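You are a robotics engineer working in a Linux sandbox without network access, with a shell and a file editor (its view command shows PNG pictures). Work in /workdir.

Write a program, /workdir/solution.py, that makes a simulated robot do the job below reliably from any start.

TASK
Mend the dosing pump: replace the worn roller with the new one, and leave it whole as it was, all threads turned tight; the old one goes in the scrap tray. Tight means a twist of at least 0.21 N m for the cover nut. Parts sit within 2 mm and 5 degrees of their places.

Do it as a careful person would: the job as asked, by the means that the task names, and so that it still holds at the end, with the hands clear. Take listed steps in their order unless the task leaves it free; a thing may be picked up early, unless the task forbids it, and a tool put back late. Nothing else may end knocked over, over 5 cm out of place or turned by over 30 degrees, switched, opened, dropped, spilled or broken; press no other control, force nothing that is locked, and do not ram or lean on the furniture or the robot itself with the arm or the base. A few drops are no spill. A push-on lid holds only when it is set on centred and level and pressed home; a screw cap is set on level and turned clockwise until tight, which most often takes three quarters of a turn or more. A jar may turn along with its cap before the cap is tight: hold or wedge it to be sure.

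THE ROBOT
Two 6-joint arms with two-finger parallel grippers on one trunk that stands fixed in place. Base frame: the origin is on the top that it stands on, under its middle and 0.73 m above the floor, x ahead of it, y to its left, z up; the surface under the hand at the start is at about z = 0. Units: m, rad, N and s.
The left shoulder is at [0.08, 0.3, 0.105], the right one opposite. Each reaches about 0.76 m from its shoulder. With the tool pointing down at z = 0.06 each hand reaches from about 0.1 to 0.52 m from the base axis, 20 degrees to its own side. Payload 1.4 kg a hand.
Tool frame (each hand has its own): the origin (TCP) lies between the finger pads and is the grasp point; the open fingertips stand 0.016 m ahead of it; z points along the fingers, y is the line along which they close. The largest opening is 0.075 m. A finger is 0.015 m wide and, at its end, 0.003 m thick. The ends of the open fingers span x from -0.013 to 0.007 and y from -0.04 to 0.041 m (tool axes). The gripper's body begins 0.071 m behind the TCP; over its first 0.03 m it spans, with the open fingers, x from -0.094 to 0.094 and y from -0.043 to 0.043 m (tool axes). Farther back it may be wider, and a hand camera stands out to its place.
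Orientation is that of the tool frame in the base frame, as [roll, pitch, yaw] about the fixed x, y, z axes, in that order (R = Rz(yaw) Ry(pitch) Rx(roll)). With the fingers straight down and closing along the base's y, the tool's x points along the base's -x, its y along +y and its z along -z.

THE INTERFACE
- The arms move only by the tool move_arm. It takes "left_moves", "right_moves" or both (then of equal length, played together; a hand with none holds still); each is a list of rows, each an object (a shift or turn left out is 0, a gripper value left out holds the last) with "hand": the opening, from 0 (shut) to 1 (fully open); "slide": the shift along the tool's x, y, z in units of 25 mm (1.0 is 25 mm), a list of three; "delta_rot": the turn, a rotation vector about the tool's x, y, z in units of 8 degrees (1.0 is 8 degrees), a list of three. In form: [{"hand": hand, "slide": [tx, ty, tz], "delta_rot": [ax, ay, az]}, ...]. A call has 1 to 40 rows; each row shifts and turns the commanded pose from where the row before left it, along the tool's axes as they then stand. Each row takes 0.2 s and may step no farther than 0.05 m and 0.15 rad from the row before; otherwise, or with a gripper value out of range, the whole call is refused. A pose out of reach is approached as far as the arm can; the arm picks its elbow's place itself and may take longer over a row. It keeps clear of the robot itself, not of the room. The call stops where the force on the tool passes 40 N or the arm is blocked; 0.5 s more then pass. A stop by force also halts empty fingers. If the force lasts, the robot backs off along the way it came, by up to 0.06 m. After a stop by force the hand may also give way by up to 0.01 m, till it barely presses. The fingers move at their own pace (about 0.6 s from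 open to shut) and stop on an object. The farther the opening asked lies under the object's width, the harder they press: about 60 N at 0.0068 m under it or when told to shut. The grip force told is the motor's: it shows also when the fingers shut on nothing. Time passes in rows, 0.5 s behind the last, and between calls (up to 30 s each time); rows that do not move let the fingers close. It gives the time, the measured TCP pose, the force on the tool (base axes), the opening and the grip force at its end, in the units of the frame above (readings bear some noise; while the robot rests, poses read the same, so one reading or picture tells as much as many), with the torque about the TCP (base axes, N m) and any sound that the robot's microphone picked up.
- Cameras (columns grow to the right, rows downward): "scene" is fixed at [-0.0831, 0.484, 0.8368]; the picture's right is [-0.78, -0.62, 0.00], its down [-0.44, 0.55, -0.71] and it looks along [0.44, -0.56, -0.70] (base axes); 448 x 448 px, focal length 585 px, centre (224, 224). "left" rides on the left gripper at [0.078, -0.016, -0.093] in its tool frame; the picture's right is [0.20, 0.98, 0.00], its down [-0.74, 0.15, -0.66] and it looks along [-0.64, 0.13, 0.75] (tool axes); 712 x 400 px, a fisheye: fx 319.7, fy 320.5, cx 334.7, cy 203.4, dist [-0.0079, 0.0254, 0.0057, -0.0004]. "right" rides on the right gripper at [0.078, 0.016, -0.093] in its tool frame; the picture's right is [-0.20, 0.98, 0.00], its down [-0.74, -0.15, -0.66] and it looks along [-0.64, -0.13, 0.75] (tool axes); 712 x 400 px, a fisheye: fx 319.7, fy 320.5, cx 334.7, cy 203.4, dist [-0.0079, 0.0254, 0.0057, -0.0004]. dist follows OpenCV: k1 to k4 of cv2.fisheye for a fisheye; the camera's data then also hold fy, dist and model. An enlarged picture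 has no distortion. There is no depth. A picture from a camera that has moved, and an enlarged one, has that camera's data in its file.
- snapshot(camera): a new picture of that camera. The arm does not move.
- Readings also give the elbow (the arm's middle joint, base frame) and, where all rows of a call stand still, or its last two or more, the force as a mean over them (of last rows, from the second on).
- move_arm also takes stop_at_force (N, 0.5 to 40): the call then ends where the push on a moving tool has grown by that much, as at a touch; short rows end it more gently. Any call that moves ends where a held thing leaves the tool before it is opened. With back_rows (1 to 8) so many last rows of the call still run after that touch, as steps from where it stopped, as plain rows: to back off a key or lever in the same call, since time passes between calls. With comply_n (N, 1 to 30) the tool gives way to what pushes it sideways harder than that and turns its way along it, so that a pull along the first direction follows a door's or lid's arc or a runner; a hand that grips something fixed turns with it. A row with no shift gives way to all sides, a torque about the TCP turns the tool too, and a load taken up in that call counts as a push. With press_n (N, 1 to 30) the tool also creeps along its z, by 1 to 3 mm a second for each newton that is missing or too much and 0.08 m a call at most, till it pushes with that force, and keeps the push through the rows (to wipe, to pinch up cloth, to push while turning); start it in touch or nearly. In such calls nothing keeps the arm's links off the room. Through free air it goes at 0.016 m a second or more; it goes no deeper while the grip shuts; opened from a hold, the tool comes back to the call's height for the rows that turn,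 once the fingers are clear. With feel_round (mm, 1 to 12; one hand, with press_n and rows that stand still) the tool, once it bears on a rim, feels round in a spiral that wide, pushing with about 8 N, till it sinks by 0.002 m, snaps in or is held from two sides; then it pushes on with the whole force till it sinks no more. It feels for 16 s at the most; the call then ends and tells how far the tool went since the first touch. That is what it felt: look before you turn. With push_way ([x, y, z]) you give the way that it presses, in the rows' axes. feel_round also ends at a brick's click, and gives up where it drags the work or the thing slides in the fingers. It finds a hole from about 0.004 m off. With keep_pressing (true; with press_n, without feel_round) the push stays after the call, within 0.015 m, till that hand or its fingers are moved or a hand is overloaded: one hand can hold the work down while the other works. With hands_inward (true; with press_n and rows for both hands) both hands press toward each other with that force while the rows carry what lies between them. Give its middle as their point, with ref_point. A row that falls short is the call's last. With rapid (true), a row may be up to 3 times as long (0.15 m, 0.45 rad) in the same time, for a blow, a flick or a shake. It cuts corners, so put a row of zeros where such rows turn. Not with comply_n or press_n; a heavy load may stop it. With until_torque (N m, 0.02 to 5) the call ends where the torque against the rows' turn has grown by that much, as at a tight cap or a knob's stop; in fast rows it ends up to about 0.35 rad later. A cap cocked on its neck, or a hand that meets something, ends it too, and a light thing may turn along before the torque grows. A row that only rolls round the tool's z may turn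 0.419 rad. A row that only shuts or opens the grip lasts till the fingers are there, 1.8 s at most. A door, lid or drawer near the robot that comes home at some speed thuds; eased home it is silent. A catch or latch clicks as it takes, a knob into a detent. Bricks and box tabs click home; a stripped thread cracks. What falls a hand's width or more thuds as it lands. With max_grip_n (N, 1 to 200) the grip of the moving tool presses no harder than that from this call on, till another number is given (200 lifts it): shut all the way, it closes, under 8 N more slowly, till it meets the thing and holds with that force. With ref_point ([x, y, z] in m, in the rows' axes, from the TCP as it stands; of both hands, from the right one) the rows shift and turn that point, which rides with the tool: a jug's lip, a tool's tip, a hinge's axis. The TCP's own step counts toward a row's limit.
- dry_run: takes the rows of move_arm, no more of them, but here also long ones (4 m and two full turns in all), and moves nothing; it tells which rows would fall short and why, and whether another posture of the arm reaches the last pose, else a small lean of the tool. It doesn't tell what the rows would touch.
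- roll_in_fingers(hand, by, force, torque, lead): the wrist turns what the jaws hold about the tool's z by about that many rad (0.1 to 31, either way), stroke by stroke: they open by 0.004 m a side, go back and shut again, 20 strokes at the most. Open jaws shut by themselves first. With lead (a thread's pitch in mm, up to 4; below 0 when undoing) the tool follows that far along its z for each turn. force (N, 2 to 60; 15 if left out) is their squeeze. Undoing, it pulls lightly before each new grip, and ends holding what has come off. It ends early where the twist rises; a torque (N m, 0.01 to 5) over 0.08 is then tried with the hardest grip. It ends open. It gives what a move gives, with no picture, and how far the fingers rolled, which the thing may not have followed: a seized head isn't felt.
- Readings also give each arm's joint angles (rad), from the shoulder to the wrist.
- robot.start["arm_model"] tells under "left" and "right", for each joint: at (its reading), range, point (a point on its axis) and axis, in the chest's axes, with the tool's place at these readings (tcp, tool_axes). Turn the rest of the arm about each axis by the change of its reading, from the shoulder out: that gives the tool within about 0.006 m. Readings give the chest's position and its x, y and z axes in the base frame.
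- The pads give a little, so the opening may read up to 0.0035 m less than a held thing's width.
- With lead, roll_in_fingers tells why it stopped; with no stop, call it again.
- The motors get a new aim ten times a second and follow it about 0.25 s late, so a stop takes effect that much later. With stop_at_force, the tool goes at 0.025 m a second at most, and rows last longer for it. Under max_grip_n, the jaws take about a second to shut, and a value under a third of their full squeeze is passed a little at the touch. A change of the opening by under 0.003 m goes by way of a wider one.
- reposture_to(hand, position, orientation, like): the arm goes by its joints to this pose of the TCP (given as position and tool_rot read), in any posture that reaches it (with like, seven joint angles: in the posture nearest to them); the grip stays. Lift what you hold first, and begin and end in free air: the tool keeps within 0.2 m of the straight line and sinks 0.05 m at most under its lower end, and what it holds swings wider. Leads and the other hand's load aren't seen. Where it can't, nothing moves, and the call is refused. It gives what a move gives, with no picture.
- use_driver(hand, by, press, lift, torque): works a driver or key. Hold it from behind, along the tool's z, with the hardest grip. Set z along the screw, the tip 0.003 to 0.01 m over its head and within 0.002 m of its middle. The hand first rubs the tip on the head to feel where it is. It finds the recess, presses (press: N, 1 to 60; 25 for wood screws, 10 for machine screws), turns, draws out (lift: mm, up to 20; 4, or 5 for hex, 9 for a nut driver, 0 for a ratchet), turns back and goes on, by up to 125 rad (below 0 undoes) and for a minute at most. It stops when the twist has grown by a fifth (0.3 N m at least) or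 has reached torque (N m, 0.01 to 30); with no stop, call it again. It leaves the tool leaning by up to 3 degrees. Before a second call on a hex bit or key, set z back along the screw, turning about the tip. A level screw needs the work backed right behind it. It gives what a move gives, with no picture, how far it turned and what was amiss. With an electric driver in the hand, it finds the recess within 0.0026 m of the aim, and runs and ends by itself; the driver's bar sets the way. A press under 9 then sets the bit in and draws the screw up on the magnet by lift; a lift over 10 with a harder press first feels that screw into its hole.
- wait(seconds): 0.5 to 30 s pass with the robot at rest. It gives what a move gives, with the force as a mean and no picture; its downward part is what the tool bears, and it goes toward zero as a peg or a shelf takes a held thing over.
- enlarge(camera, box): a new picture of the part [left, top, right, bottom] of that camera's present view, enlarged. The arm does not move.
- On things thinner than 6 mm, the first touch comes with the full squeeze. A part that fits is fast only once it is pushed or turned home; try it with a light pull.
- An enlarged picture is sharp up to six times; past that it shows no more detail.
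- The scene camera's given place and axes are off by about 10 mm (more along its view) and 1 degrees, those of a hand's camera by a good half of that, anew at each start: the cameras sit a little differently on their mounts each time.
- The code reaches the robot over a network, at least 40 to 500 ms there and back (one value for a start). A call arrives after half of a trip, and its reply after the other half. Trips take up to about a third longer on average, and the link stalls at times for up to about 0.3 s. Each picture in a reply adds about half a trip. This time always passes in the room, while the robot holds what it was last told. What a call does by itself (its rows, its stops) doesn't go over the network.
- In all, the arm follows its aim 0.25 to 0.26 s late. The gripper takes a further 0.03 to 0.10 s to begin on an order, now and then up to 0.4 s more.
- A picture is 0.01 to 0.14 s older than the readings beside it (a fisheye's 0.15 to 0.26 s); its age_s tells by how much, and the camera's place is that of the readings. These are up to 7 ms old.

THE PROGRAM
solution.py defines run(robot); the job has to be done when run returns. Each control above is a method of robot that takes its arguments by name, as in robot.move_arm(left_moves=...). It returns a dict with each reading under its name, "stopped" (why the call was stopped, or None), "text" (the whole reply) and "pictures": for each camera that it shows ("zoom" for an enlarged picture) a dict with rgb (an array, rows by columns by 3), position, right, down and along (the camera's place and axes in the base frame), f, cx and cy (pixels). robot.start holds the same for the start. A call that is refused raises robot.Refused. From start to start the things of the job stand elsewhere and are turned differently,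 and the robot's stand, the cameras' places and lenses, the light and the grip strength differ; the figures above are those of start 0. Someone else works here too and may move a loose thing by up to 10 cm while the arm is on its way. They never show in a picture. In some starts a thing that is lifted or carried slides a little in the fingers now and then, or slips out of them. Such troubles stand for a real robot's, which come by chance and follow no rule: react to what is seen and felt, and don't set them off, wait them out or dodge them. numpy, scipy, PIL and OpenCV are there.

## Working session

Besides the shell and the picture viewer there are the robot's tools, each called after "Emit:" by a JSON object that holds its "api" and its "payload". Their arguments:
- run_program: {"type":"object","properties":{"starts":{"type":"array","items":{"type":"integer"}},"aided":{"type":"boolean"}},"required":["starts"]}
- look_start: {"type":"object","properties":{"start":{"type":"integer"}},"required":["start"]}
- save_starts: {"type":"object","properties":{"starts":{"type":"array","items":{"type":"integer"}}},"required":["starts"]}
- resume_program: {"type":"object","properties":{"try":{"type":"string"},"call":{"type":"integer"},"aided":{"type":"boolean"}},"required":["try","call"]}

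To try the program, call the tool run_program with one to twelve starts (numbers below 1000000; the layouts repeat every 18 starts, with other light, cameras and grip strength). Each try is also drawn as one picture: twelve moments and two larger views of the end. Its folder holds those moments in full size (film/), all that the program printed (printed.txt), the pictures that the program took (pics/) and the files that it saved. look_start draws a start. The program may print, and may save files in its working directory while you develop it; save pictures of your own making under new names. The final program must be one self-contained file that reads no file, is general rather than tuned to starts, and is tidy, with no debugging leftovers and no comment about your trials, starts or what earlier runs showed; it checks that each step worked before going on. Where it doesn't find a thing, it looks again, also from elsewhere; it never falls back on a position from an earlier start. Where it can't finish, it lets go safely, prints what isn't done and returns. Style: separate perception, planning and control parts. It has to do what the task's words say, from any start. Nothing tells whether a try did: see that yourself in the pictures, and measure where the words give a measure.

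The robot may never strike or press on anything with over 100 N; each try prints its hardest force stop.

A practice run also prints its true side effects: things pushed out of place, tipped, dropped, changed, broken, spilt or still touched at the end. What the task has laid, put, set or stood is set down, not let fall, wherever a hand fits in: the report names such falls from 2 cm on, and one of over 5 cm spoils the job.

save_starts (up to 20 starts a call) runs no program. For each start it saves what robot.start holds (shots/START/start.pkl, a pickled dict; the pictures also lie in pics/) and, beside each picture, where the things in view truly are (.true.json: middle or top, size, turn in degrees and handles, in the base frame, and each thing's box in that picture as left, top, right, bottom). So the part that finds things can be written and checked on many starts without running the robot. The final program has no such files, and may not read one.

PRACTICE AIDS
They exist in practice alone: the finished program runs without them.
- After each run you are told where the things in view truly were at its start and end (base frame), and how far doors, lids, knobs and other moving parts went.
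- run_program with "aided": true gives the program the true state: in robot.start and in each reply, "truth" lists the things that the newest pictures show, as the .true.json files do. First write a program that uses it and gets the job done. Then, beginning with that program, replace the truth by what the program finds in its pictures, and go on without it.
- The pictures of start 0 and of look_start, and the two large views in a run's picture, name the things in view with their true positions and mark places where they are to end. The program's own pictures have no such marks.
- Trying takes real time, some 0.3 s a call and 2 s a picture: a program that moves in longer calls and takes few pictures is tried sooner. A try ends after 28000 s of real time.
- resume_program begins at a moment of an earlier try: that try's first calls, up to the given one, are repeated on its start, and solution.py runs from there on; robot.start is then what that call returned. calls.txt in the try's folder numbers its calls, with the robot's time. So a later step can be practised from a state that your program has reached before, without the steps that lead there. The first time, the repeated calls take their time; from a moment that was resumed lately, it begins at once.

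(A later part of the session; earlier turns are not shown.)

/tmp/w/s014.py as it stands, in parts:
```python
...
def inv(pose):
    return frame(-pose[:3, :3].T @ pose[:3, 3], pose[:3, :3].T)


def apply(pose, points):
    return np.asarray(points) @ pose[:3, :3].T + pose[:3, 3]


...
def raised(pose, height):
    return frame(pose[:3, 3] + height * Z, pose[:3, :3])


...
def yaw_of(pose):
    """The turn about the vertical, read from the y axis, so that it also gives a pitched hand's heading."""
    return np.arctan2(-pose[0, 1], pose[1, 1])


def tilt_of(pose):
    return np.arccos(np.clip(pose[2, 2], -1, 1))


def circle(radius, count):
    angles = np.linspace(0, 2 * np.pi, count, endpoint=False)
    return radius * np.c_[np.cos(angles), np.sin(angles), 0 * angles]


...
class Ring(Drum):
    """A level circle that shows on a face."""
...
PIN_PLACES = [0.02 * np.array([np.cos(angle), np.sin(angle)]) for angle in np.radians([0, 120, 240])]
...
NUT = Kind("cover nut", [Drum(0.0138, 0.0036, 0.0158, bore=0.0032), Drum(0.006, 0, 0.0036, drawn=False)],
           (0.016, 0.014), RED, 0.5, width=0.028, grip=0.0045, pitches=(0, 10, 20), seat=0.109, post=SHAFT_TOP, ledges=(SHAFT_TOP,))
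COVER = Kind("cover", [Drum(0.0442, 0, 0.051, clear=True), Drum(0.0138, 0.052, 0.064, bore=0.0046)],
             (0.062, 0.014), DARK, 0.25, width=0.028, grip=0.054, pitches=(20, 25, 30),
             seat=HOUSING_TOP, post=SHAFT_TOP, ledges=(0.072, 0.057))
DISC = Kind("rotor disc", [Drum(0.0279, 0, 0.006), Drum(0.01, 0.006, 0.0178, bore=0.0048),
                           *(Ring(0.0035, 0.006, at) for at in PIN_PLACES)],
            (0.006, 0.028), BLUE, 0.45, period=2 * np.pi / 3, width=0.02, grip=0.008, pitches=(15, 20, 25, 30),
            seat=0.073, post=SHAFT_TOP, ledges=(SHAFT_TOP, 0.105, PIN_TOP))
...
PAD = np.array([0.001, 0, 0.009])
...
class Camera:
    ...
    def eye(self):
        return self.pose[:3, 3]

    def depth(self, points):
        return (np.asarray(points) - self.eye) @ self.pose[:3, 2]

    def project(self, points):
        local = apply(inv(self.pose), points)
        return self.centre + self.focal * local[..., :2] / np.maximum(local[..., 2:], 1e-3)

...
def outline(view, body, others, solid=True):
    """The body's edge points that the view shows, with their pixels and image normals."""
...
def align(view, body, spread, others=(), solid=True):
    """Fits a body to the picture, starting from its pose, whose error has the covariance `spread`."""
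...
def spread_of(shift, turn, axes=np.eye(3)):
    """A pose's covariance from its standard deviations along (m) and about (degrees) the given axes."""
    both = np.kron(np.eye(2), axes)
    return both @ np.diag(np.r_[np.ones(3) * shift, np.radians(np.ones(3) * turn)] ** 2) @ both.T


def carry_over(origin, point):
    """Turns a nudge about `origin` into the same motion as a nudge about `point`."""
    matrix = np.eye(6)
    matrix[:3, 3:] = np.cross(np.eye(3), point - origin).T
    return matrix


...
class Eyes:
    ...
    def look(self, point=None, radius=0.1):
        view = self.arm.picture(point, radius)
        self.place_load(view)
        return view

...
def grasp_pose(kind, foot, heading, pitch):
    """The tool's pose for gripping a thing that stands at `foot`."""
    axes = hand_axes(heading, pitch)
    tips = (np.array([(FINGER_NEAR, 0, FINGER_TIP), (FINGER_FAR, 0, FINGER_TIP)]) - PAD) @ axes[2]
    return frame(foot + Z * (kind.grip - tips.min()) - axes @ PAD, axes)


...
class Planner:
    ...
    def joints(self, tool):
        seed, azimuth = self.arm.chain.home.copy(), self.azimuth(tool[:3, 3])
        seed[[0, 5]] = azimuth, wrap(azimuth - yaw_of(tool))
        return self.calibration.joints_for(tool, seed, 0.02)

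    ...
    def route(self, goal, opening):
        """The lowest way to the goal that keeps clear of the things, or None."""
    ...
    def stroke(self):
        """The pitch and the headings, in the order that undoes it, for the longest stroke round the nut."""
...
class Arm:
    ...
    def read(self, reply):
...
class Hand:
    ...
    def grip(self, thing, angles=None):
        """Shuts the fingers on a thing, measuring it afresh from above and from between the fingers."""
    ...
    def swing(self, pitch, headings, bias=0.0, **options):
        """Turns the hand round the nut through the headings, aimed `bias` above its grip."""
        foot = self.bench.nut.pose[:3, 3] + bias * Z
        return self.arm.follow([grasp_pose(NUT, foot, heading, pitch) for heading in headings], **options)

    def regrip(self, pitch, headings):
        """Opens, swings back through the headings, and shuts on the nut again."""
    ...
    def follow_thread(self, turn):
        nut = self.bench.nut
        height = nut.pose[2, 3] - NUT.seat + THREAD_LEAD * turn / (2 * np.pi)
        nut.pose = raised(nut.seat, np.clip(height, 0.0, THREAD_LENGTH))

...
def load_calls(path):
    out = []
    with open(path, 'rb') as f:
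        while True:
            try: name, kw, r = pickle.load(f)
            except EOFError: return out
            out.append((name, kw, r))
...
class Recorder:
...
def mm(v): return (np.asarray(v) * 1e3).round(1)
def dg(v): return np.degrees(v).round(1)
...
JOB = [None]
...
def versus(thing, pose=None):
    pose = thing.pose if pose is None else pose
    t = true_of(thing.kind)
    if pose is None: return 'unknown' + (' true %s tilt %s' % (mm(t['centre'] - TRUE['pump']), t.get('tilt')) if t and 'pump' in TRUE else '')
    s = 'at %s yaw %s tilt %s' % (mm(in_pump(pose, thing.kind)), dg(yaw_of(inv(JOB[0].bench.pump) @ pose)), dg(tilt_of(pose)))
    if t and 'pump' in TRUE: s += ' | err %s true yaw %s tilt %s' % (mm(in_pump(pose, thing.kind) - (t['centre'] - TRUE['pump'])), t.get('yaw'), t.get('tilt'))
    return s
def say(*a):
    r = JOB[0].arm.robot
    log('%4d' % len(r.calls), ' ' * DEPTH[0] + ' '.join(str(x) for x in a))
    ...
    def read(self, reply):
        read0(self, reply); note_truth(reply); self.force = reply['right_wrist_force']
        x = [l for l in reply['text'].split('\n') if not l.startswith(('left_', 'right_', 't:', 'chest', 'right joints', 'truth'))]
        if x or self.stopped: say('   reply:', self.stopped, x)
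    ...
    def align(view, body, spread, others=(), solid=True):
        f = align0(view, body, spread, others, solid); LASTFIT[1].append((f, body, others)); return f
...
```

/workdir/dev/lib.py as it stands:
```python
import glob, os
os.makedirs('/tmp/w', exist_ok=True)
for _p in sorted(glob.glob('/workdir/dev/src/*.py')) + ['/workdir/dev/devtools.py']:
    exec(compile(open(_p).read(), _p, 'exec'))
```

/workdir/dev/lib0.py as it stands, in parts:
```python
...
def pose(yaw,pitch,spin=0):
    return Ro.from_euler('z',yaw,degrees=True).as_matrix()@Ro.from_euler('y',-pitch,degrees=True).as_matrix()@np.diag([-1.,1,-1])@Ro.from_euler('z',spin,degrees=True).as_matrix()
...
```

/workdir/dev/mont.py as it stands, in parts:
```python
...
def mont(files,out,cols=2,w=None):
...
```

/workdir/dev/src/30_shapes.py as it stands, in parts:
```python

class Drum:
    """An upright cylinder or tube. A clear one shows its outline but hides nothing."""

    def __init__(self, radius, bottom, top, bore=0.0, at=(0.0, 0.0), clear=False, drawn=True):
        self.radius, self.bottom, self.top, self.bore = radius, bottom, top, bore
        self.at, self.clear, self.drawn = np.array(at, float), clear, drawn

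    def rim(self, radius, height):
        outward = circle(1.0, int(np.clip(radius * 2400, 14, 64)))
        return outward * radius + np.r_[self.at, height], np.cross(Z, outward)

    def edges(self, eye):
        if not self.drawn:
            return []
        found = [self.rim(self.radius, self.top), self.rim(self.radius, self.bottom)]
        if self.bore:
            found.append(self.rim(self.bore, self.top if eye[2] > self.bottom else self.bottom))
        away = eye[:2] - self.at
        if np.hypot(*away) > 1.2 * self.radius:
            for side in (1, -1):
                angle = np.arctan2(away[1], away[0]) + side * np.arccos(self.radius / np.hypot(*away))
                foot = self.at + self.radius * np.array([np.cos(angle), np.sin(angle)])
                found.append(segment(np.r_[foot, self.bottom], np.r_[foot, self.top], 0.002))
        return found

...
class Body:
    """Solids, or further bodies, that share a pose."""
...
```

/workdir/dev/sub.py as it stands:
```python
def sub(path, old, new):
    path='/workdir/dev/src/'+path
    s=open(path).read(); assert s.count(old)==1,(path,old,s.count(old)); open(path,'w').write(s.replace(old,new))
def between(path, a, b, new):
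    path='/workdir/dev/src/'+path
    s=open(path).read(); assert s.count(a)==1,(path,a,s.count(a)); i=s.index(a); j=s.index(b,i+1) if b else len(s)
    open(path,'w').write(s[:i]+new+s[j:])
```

```bash
cd /workdir/dev; python3 - <<'E'
from sub import *
between('30_shapes.py','class Drum:','    def rim(','''class Drum:
    """An upright cylinder or tube, with its edges bevelled. A clear one shows its outline but hides nothing."""

    def __init__(self, radius, bottom, top, bore=0.0, bevel=0.0, at=(0.0, 0.0), clear=False, drawn=True):
        self.radius, self.bottom, self.top, self.bore, self.bevel = radius, bottom, top, bore, bevel
        self.at, self.clear, self.drawn = np.array(at, float), clear, drawn

''')
sub('30_shapes.py','''        found = [self.rim(self.radius, self.top), self.rim(self.radius, self.bottom)]
        if self.bore:
            found.append(self.rim(self.bore, self.top if eye[2] > self.bottom else self.bottom))
''','''        found = []
        for inward, down in sorted({(self.bevel, 0.0), (0.0, self.bevel)}):
            found += [self.rim(self.radius - inward, height) for height in (self.top - down, self.bottom + down)]
            if self.bore:
                found.append(self.rim(self.bore + inward, self.top - down))
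''')
E
cat > t9.py <<'E'
exec(open('/workdir/dev/lib.py').read()); os.chdir('/tmp/w')
sys.path.insert(0,'/workdir/dev'); from mont import mont
VV,pump=pickle.load(open('v014.pkl','rb'))
C=load_calls('/workdir/runs/014_start5/calls.pkl')
def fitload(n,solids):
    v,tool,hold,gap,name=VV[n]; pose=tool@hold
    shift=carry_over(apply(tool,PAD),pose[:3,3])
    h=hold.copy(); h[1,3]=0; pose=tool@h
    spread=shift@spread_of((0.003,0.0004,0.003),(0.8,4,0.8),tool[:3,:3])@shift.T
    f=align(v,Body(solids,pose),spread,[]); f=align(v,Body(solids,f.pose),spread,[])
    return v,tool,f
if __name__=='__main__':
  for name,solids in (('old',[Drum(.008,0,.024,bore=.0038)]),('b.5',[Drum(.008,0,.024,bore=.00325,bevel=.0005)]),('b.6',[Drum(.008,0,.024,bore=.0032,bevel=.0006)]),('b.8',[Drum(.008,0,.024,bore=.0032,bevel=.0008)])):
    ims=[]
    for n in (220,224,232,240,248,251,259):
        v,tool,f=fitload(n,solids)
        t=[x for x in C[n][2]['truth'] if x['name']=='roller' and abs(x['centre'][2]-.061)>.002][0]
        h=inv(tool)@f.pose
        print(name,n,'%.2f'%f.score,f.count,'err',mm(apply(inv(pump)@f.pose,Z*.012)-(np.array(t['centre'])-[.335,-.06,0])),'hold',mm(h[:3,3]),dg(h[:3,2]))
        c=v.project(apply(f.pose,Z*.012)); r=int(v.focal*.017/v.depth(apply(f.pose,Z*.012))); x0,y0=int(c[0])-r,int(c[1])-r; s=530/(2*r)
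        im=cv2.warpAffine(np.ascontiguousarray(v.rgb),np.array([[s,0,-x0*s],[0,s,-y0*s]]),(530,530),flags=cv2.INTER_CUBIC); im=(255*(im/255.)**.7).astype(np.uint8)
        for p in (outline(v,Body(solids,f.pose),[])[1]-[x0,y0])*s: cv2.circle(im,(int(p[0]),int(p[1])),1,(255,0,0),-1)
        ims.append(im)
    if name=='b.5': mont(ims[:6],'/workdir/dev/a.png',3)
E
python3 t9.py
```

```text
old 220 0.86 32 err [-0.2  3.7  0.4] hold [ 3.8 -0.2 27.8] [-11.4  -0.6 -56.2]
old 224 0.78 28 err [ 2.6  0.4 -2.5] hold [ 3.7 -0.4 28. ] [-11.4  -0.1 -56.1]
old 232 0.86 32 err [ 2.4 -0.1 -2.6] hold [ 3.8 -0.2 27.8] [-11.3  -0.6 -56.2]
old 240 0.83 29 err [-0.7 -0.   1.2] hold [ 5.5  0.1 23.9] [ -7.7  -0.3 -56.8]
old 248 0.86 31 err [ 2.1 -0.2 -2.3] hold [ 3.8 -0.5 27.8] [-11.3  -0.2 -56.2]
old 251 0.89 32 err [ 2.  -0.1 -1.6] hold [ 3.9 -0.4 27.6] [-11.2  -0.  -56.2]
old 259 0.92 33 err [ 2.3  0.2 -1.8] hold [ 3.9 -0.3 27.5] [-11.1  -0.4 -56.2]
b.5 220 0.94 60 err [-2.   1.5  3.3] hold [ 5.7  0.2 24.6] [ -9.6  -0.4 -56.5]
b.5 224 0.97 62 err [-0.3  0.2  0.3] hold [ 5.6  0.2 24.7] [ -9.7  -0.2 -56.5]
b.5 232 0.97 63 err [-0.6  0.   0.1] hold [ 5.7  0.1 24.5] [ -9.7   0.  -56.5]
b.5 240 0.94 61 err [-0.4  0.1  0.5] hold [ 5.8  0.  24.6] [ -9.7   0.1 -56.5]
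b.5 248 0.97 62 err [-0.8 -0.2  0.5] hold [ 5.7  0.  24.7] [ -9.7  -0.  -56.5]
b.5 251 0.97 62 err [-0.6 -0.2  0.9] hold [ 5.6  0.1 24.7] [ -9.6  -0.1 -56.5]
b.5 259 0.94 60 err [-0.6  0.   0.9] hold [ 5.8 -0.  24.4] [ -9.7   0.3 -56.5]
b.6 220 0.93 52 err [-2.2  1.3  3.6] hold [ 5.9  0.2 24.2] [ -9.5  -0.3 -56.5]
b.6 224 0.96 54 err [-0.6  0.1  0.7] hold [ 5.8  0.2 24.3] [ -9.4  -0.2 -56.5]
b.6 232 0.95 53 err [-0.9  0.1  0.4] hold [ 5.9  0.1 24.2] [ -9.6   0.  -56.5]
b.6 240 0.93 52 err [-0.7  0.1  0.8] hold [ 5.9  0.1 24.2] [ -9.6   0.1 -56.5]
b.6 248 0.96 54 err [-1.1 -0.2  0.8] hold [ 5.9  0.1 24.3] [ -9.6  -0.  -56.5]
b.6 251 0.96 54 err [-0.9 -0.2  1.2] hold [ 5.8  0.1 24.3] [ -9.5  -0.1 -56.5]
b.6 259 0.95 53 err [-0.9  0.   1.2] hold [ 6.  0. 24.] [ -9.5   0.3 -56.5]
b.8 220 0.70 38 err [-2.6  0.9  4.2] hold [ 6.5  0.3 23.5] [-10.1   0.1 -56.4]
b.8 224 0.79 41 err [-1.   0.1  1.1] hold [ 6.2  0.3 23.9] [-10.   -0.2 -56.4]
b.8 232 0.77 40 err [-1.3  0.1  0.8] hold [ 6.3  0.2 23.8] [-10.2   0.1 -56.4]
b.8 240 0.73 38 err [-1.1  0.1  1.2] hold [ 6.4  0.2 23.7] [-10.1   0.1 -56.4]
b.8 248 0.77 40 err [-1.6 -0.1  1.3] hold [ 6.4  0.2 23.7] [-10.1   0.1 -56.4]
b.8 251 0.83 43 err [-1.1 -0.2  1.4] hold [ 6.1  0.2 24. ] [-10.2  -0.2 -56.4]
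b.8 259 0.81 42 err [-1.3  0.   1.7] hold [ 6.5  0.1 23.5] [-10.    0.4 -56.4]
```

View /workdir/dev/a.png

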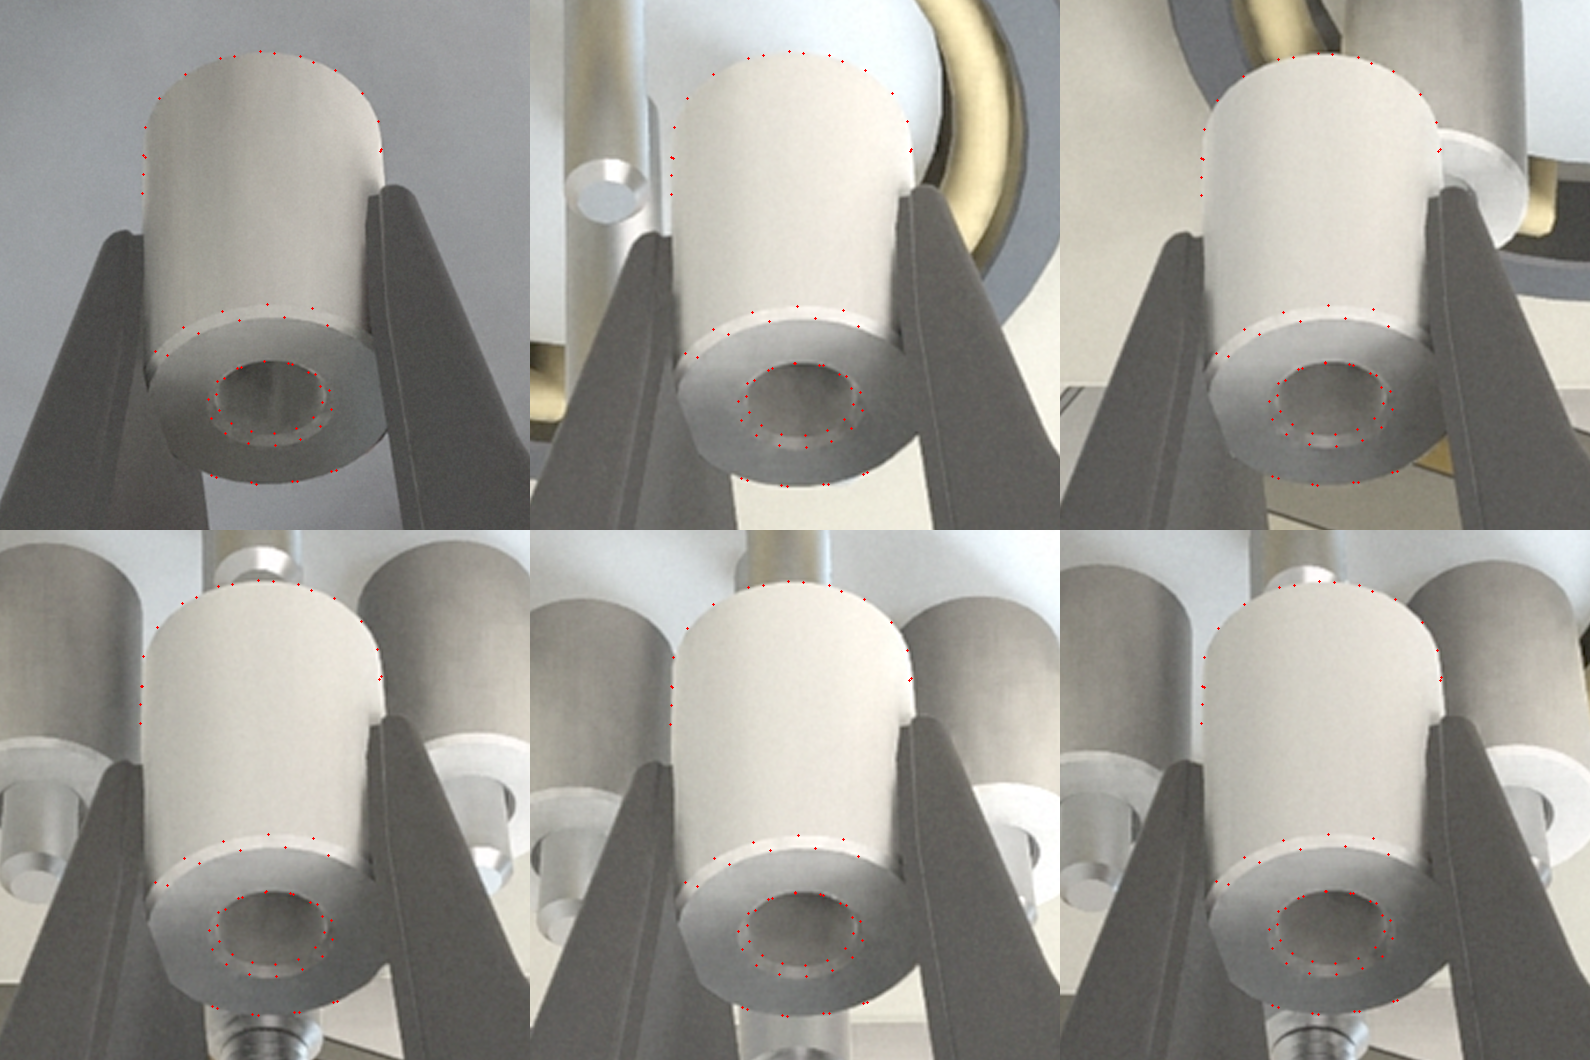

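```bash
cd /workdir/dev; cat > t10.py <<'E'
__name__='x'
exec(open('/workdir/dev/t9.py').read())
boss=Drum(0.006, 0, 0.0036, drawn=False)
holes=lambda r:[Ring(r, 0.006, at) for at in PIN_PLACES]
T={'cover nut':((138,331,335,339),.008,[('old',NUT.solids),('a',[Drum(.0138,.0035,.016,bore=.0027,bevel=.0005),boss]),('b',[Drum(.014,.003,.016,bore=.0028,bevel=.0005),boss]),('c',[Drum(.0138,.003,.016,bore=.0028,bevel=.0005),boss]),('d',[Drum(.0137,.003,.016,bore=.0028,bevel=.0005),boss])]),
 'rotor disc':((175,280,286,290),.009,[('old',DISC.solids),('a',[Drum(.028,0,.006,bevel=.0005),Drum(.01,.0055,.018,bore=.0043,bevel=.0005),*holes(.0035)])]),
 'pump cover':((155,310,315),.032,[('old',COVER.solids),('a',[Drum(0.0442, 0, 0.051, clear=True), Drum(0.014, 0.0515, 0.064, bore=0.0043,bevel=.0005)])])}
ims=[]
for tn,(ns,mid,ms) in T.items():
  for name,solids in ms:
    for n in ns:
        v,tool,f=fitload(n,solids)
        t=[x for x in C[n][2]['truth'] if x['name']==tn][0]
        h=inv(tool)@f.pose
        print(tn,name,n,'%.2f'%f.score,f.count,'err',mm(apply(inv(pump)@f.pose,Z*mid)-(np.array(t['centre'])-[.335,-.06,0])),'hold',mm(h[:3,3]),dg(h[:3,2]))
        if name in 'ac' and n==ns[2] or name=='a' and n==ns[0] and mid<.01:
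          c=v.project(apply(f.pose,Z*mid*(1.7 if mid>.03 else 1))); r=int(v.focal*(.017 if mid<.0085 else .03)/v.depth(apply(f.pose,Z*mid))); x0,y0=int(c[0])-r,int(c[1])-r; s=530/(2*r)
          im=cv2.warpAffine(np.ascontiguousarray(v.rgb),np.array([[s,0,-x0*s],[0,s,-y0*s]]),(530,530),flags=cv2.INTER_CUBIC); im=(255*(im/255.)**.7).astype(np.uint8)
          for p in (outline(v,Body(solids,f.pose),[])[1]-[x0,y0])*s: cv2.circle(im,(int(p[0]),int(p[1])),1,(0,255,0),-1)
          ims.append(im)
mont(ims[:6],'/workdir/dev/a.png',3)
E
python3 t10.py
```

```text
cover nut old 138 0.86 42 err [-0.5  2.1 -1.8] hold [ 1.3 -0.4 24.4] [ -7.    0.2 -56.9]
cover nut old 331 0.96 45 err [-1.   1.9  1.1] hold [ 1.  -0.3 20.1] [  2.5   0.3 -57.2]
cover nut old 335 0.98 47 err [-0.2  0.  -0.8] hold [ 1.3 -0.2 19.7] [  2.1   0.3 -57.3]
cover nut old 339 0.90 43 err [-0.   0.3 -0.6] hold [ 1.4 -0.2 19.6] [  2.    0.5 -57.3]
cover nut a 138 0.69 63 err [ 0.7 -1.4  1.9] hold [ 4.8  0.2 20. ] [-11.9   0.1 -56.1]
cover nut a 331 0.76 71 err [-1.8  0.9  2.9] hold [ 2.5 -0.  18.2] [  1.1   0.1 -57.3]
cover nut a 335 0.78 73 err [ 0.3 -0.9  0.9] hold [ 2.6  0.1 18.1] [  1.   -0.  -57.3]
cover nut a 339 0.77 72 err [ 0.4 -0.6  1. ] hold [ 2.7  0.1 18. ] [  0.9   0.1 -57.3]
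cover nut b 138 0.71 64 err [-0.1  1.  -0.3] hold [ 2.8 -0.2 22.7] [-11.3   0.  -56.2]
cover nut b 331 0.73 59 err [-0.7  2.4  0.5] hold [ 0.5 -0.3 20.7] [  1.9  -0.2 -57.3]
cover nut b 335 0.80 65 err [-0.5  0.6 -1.5] hold [ 0.7 -0.3 20.4] [  1.7  -0.  -57.3]
cover nut b 339 0.76 62 err [-0.3  0.9 -1.3] hold [ 0.9 -0.3 20.3] [  1.5   0.2 -57.3]
cover nut c 138 0.71 65 err [0.2 0.1 0.6] hold [ 3.5 -0.  21.6] [-11.    0.2 -56.2]
cover nut c 331 0.71 59 err [-1.2  1.7  1.7] hold [ 1.3 -0.2 19.4] [  2.2   0.1 -57.3]
cover nut c 335 0.80 68 err [-0.1 -0.2 -0.1] hold [ 1.7 -0.1 19. ] [  1.9   0.  -57.3]
cover nut c 339 0.72 61 err [0.1 0.1 0.1] hold [ 1.8 -0.1 19. ] [  1.8   0.3 -57.3]
cover nut d 138 0.70 63 err [ 0.3 -0.3  1. ] hold [ 3.7  0.  21.2] [-10.8   0.2 -56.3]
cover nut d 331 0.71 60 err [-1.4  1.5  2.1] hold [ 1.6 -0.  19. ] [  2.5  -0.1 -57.2]
cover nut d 335 0.78 67 err [ 0.  -0.4  0.2] hold [ 1.8  0.  18.7] [  2.4  -0.  -57.2]
cover nut d 339 0.75 64 err [0.  0.  0.2] hold [ 1.6 -0.  18.9] [  2.5  -0.1 -57.2]
rotor disc old 175 0.85 130 err [-0.1  0.4 -0.6] hold [ 4.8  0.  24.1] [-15.2  -0.1 -55.3]
rotor disc old 280 0.88 134 err [-0.1  0.2  0.5] hold [ 5.5  0.  24.7] [-15.1   0.1 -55.3]
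rotor disc old 286 0.87 132 err [ 0.1 -0.1 -0.2] hold [ 5.4  0.  24.7] [-15.1   0.  -55.3]
rotor disc old 290 0.86 130 err [-0.4 -0.   0.4] hold [ 5.5  0.  24.7] [-15.1  -0.  -55.3]
rotor disc a 175 0.84 203 err [-0.5  0.1 -0.1] hold [ 5.   0.1 23.5] [-14.6   0.3 -55.4]
rotor disc a 280 0.83 200 err [-0.4 -0.2  1. ] hold [ 5.7  0.2 24.1] [-14.6   0.2 -55.4]
rotor disc a 286 0.84 201 err [-0.2 -0.5  0.3] hold [ 5.7  0.2 24.1] [-14.5   0.2 -55.4]
rotor disc a 290 0.84 201 err [-0.7 -0.4  0.8] hold [ 5.7  0.1 24.1] [-14.5   0.3 -55.4]
pump cover old 155 0.75 165 err [ 0.1 -1.1  0.1] hold [22.4 -0.2 67.6] [-19.1   0.3 -54. ]
pump cover old 310 0.72 157 err [ 0.1 -0.8  0.3] hold [20.7 -0.7 66.4] [-19.1   0.7 -54. ]
pump cover old 315 0.64 140 err [-0.8 -0.2  0.1] hold [20.7 -0.7 66.4] [-19.1   0.7 -54. ]
pump cover a 155 0.76 199 err [ 0.1 -1.1  0.3] hold [22.4 -0.2 67.4] [-19.1   0.3 -54. ]
pump cover a 310 0.73 188 err [-0.  -0.9  0.5] hold [20.7 -0.7 66.2] [-19.2   0.7 -54. ]
pump cover a 315 0.73 189 err [-1.  -0.3  0.4] hold [20.8 -0.5 66. ] [-19.1   0.6 -54. ]
```

View /workdir/dev/a.png

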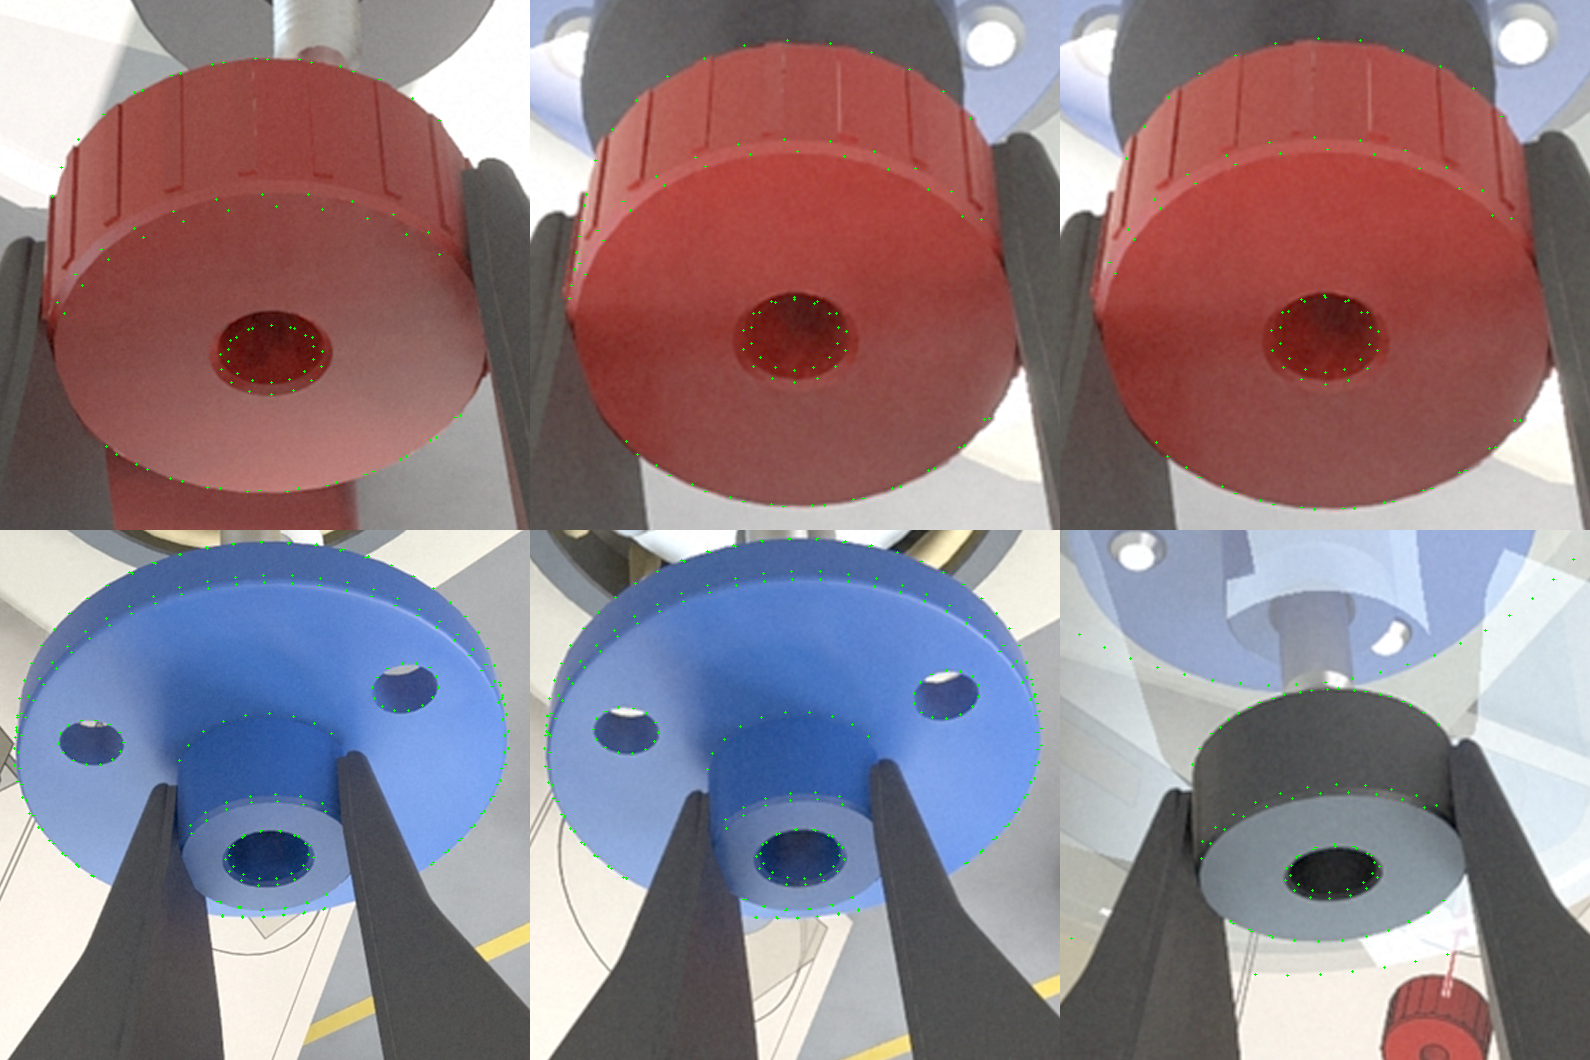

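```bash
cd /workdir/dev; cat > t10.py <<'E'
__name__='x'
exec(open('/workdir/dev/t9.py').read())
boss=Drum(0.006, 0, 0.003, drawn=False)
for r,bot,bore in ((.0137,.003,.00325),(.0138,.003,.00325),(.0137,.003,.0031),(.0137,.0032,.0032),(.0137,.0028,.0032)):
    solids=[Drum(r,bot,.016,bore=bore,bevel=.0005),boss]
    for n in (138,331,335,339):
        v,tool,f=fitload(n,solids)
        t=[x for x in C[n][2]['truth'] if x['name']=='cover nut'][0]
        h=inv(tool)@f.pose
        print(r,bot,bore,n,'%.2f'%f.score,f.count,'err',mm(apply(inv(pump)@f.pose,Z*.008)-(np.array(t['centre'])-[.335,-.06,0])),'hold',mm(h[:3,3]),dg(h[:3,2]),t['tilt'],dg(tilt_of(f.pose)))
E
python3 t10.py
```

```text
0.0137 0.003 0.00325 138 0.91 78 err [-0.2  1.1 -0.5] hold [ 2.1 -0.2 23. ] [ -7.3  -0.  -56.8] 1 3.1
0.0137 0.003 0.00325 331 0.86 79 err [-2.1  0.5  3.6] hold [ 3.   0.1 17.5] [  1.2   0.2 -57.3] 0 1.4
0.0137 0.003 0.00325 335 0.96 87 err [ 0.4 -1.   1.2] hold [ 2.7  0.  17.8] [  1.4   0.3 -57.3] 2 1.1
0.0137 0.003 0.00325 339 0.88 81 err [ 0.6 -1.   1.7] hold [ 3.1  0.1 17.4] [  1.    0.1 -57.3] 2 1.0
0.0138 0.003 0.00325 138 0.90 79 err [-0.3  1.6 -1. ] hold [ 1.7 -0.2 23.6] [ -7.5  -0.  -56.8] 1 2.9
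0.0138 0.003 0.00325 331 0.89 76 err [-1.5  1.4  2.3] hold [ 1.8 -0.  18.8] [  1.8  -0.1 -57.3] 0 2.1
0.0138 0.003 0.00325 335 0.96 82 err [ 0.  -0.4  0.3] hold [ 2.   0.  18.7] [  1.5  -0.  -57.3] 2 1.1
0.0138 0.003 0.00325 339 0.93 81 err [ 0.2 -0.3  0.6] hold [ 2.2  0.  18.4] [  1.3   0.  -57.3] 2 0.7
0.0137 0.003 0.0031 138 0.82 72 err [-0.3  1.2 -0.6] hold [ 2.  -0.2 23.1] [ -7.3   0.6 -56.8] 1 3.4
0.0137 0.003 0.0031 331 0.83 72 err [-1.7  1.3  2.6] hold [ 1.9  0.  18.5] [  2.2   0.  -57.3] 0 2.4
0.0137 0.003 0.0031 335 0.95 87 err [ 0.4 -1.   1.3] hold [ 2.7  0.  17.7] [  1.4   0.3 -57.3] 2 1.1
0.0137 0.003 0.0031 339 0.88 80 err [ 0.6 -0.8  1.5] hold [ 2.8  0.1 17.6] [  1.3   0.1 -57.3] 2 0.7
0.0137 0.0032 0.0032 138 0.92 81 err [0.1 0.5 0.1] hold [ 2.7 -0.1 22.3] [ -7.7   0.  -56.8] 1 2.8
0.0137 0.0032 0.0032 331 0.89 82 err [-2.2  0.4  3.7] hold [ 3.   0.1 17.4] [  1.1   0.1 -57.3] 0 1.4
0.0137 0.0032 0.0032 335 0.98 90 err [ 0.5 -1.1  1.5] hold [ 2.9  0.1 17.5] [  1.3   0.2 -57.3] 2 1.2
0.0137 0.0032 0.0032 339 0.90 83 err [ 0.7 -1.1  1.8] hold [ 3.2  0.2 17.2] [  0.9   0.1 -57.3] 2 1.1
0.0137 0.0028 0.0032 138 0.85 73 err [-0.4  1.7 -1. ] hold [ 1.5 -0.2 23.7] [ -6.9   0.2 -56.9] 1 3.5
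0.0137 0.0028 0.0032 331 0.92 78 err [-1.5  1.4  2.3] hold [ 1.7 -0.  18.8] [  2.4  -0.1 -57.2] 0 2.7
0.0137 0.0028 0.0032 335 0.95 83 err [ 0.2 -0.7  0.8] hold [ 2.3 -0.  18.1] [  1.8   0.3 -57.3] 2 0.7
0.0137 0.0028 0.0032 339 0.91 77 err [ 0.1 -0.   0.4] hold [ 1.7  0.  18.7] [  2.3  -0.2 -57.2] 2 0.3
```

```bash
cd /workdir/dev; cat > exp7_tail.py <<'E'
REPLAY = ('014_start5', 346)
run0 = run
def run(robot):
    run0(robot)
    job = JOB[0]; b = job.bench; h = job.hand; arm = job.arm; nut = b.nut
    pitch, headings = h.planner.stroke()
    h.grip(nut, (headings[-1], pitch))
    for k in range(18):
        h.follow_thread(-np.ptp(headings))
        ok = h.swing(pitch, headings[::-1], -0.001, free=False, until_torque=0.15)
        say('stroke', k, ok, arm.stopped, 'q', arm.q)
        if not ok: break
        h.regrip(pitch, headings)
        if k % 3 == 2:
            v = h.eyes.look(apply(b.pump, 0.075 * Z), 0.075); say(versus(nut))
    arm.robot.wait(seconds=1); say('wait', arm.robot.last['right_wrist_torque'])
    v = h.eyes.look(apply(b.pump, 0.075 * Z), 0.075); say(versus(nut))
E
cat /tmp/w/s014.py exp7_tail.py > ../solution.py
```

```text
(no output)
```

Emit:
{"api": "resume_program", "payload": {"try": "014_start5", "call": 346, "aided": true}}

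```text
start 5: the program crashed; ended at 649 s after 0 calls; force stops 0; side effects: none; picture: runs/015_start5/film.png
truly, at the start (base frame, m): roller middle [0.251, 0.046, 0.012], turned 88.0 degrees; roller middle [0.345, -0.077, 0.061], turned -90.0 degrees; rotor disc middle [0.335, -0.06, 0.082], turned -90.0 degrees; pump cover middle [0.335, -0.06, 0.077], turned -90.0 degrees; cover nut middle [0.335, -0.06, 0.117], turned -90.0 degrees; worn roller middle [0.315, -0.06, 0.061], turned -90.0 degrees; scrap top [0.311, 0.159, 0.004], turned -80.0 degrees; assay plate middle [0.355, 0.265, 0.009], turned -90.0 degrees; waste cup middle [0.465, 0.27, 0.028], turned -90.0 degrees; dye vial middle [0.468, 0.34, 0.031], turned -90.0 degrees; plate cover middle [0.365, 0.352, 0.011], turned -90.0 degrees; swing arm middle [0.405, 0.45, 0.12], turned to 0.0 degrees (shut 0.0, open 90.0); plate gripper middle [0.235, 0.335, 0.062], turned 90.0 degrees; scrap tray middle [0.311, 0.159, 0.014], turned -80.0 degrees; pump leaflet middle [0.511, -0.113, 0.133], turned -93.0 degrees; deck leaflet middle [0.594, 0.582, 0.133], turned -90.0 degrees
truly, at the end (base frame, m): roller middle [0.315, -0.06, 0.061], turned 34.0 degrees; roller middle [0.345, -0.077, 0.061], turned -90.0 degrees; rotor disc middle [0.335, -0.06, 0.082], turned -90.0 degrees; pump cover middle [0.335, -0.06, 0.077], turned -90.0 degrees; cover nut middle [0.335, -0.06, 0.123], turned -3.0 degrees; worn roller middle [0.313, 0.161, 0.016], turned -42.0 degrees; scrap top [0.311, 0.159, 0.004], turned -80.0 degrees; assay plate middle [0.355, 0.265, 0.009], turned -90.0 degrees; waste cup middle [0.465, 0.27, 0.028], turned -90.0 degrees; dye vial middle [0.468, 0.34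, 0.031], turned -90.0 degrees; plate cover middle [0.365, 0.352, 0.011], turned -90.0 degrees; swing arm middle [0.405, 0.45, 0.12], turned to 0.0 degrees (shut 0.0, open 90.0); plate gripper middle [0.235, 0.335, 0.062], turned 90.0 degrees; pump leaflet middle [0.511, -0.113, 0.133], turned -93.0 degrees; scrap tray middle [0.311, 0.159, 0.014], turned -80.0 degrees; deck leaflet middle [0.594, 0.582, 0.133], turned -90.0 degrees
truly, parts that move: swing arm turns from 0 (shut) to 90 (open) degrees: 0 at the start, 0 to 0 on the way, 0 at the end
Traceback (most recent call last):
  File "solution.py", line 1798, in run
    h.grip(nut, (headings[-1], pitch))
    ~~~~~~^^^^^^^^^^^^^^^^^^^^^^^^^^^^
  File "solution.py", line 1732, in g
    try: r = f(self, *a, **k)
             ~^^^^^^^^^^^^^^^
  File "solution.py", line 1409, in grip
    hover, pose, path = self.planner.grasp(thing, angles)
                        ~~~~~~~~~~~~~~~~~~^^^^^^^^^^^^^^^
  File "solution.py", line 1139, in grasp
    return (hover, *self.choose(options, kind.width + 2 * FINGER_SLACK, hover, thing))
                    ~~~~~~~~~~~^^^^^^^^^^^^^^^^^^^^^^^^^^^^^^^^^^^^^^^^^^^^^^^^^^^^^^
  File "solution.py", line 1113, in choose
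    raise Setback("there is no clear way for the hand")
<run_path>.Setback: there is no clear way for the hand
```

```bash
cd /workdir/dev; cat > t11.py <<'E'
import os; os.chdir('/tmp/w')
exec(open('/tmp/w/s014.py').read())
REPLAY=('014_start5',346)
run(None)
job=JOB[0]; p=job.planner; b=job.bench
pitch,hs=p.stroke(); print(dg(pitch),dg(hs[[0,-1]]), dg(yaw_of(job.arm.tool)))
for h in hs[[0,len(hs)//2,-1]]:
    for up in (0,.01,.0195,.03):
        pose=raised(grasp_pose(NUT,b.nut.pose[:3,3],h,pitch),up); q=p.joints(pose); print(dg(h),up,q, q is not None and p.route(pose,.038) is not None)
E
python3 t11.py
```

```text
10.0 [-42.2 117.8] 127.7
-42.2 0 [0.653  0.3762 1.31   1.4394 1.7071 1.394 ] True
-42.2 0.01 [0.653  0.3825 1.2612 1.482  1.7071 1.394 ] True
-42.2 0.0195 None False
-42.2 0.03 None False
37.8 0 [0.6902 0.3807 1.3093 1.2993 1.5365 0.038 ] True
37.8 0.01 [0.6902 0.3869 1.2606 1.3419 1.5365 0.038 ] True
37.8 0.0195 [0.6902 0.3948 1.2113 1.3834 1.5365 0.038 ] True
37.8 0.03 [0.6902 0.406  1.1528 1.4309 1.5365 0.038 ] True
117.8 0 [ 0.7271  0.3759  1.3107  1.4392  1.3659 -1.3182] True
117.8 0.01 [ 0.7271  0.3822  1.2619  1.4818  1.3659 -1.3182] True
117.8 0.0195 None False
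117.8 0.03 None False
```

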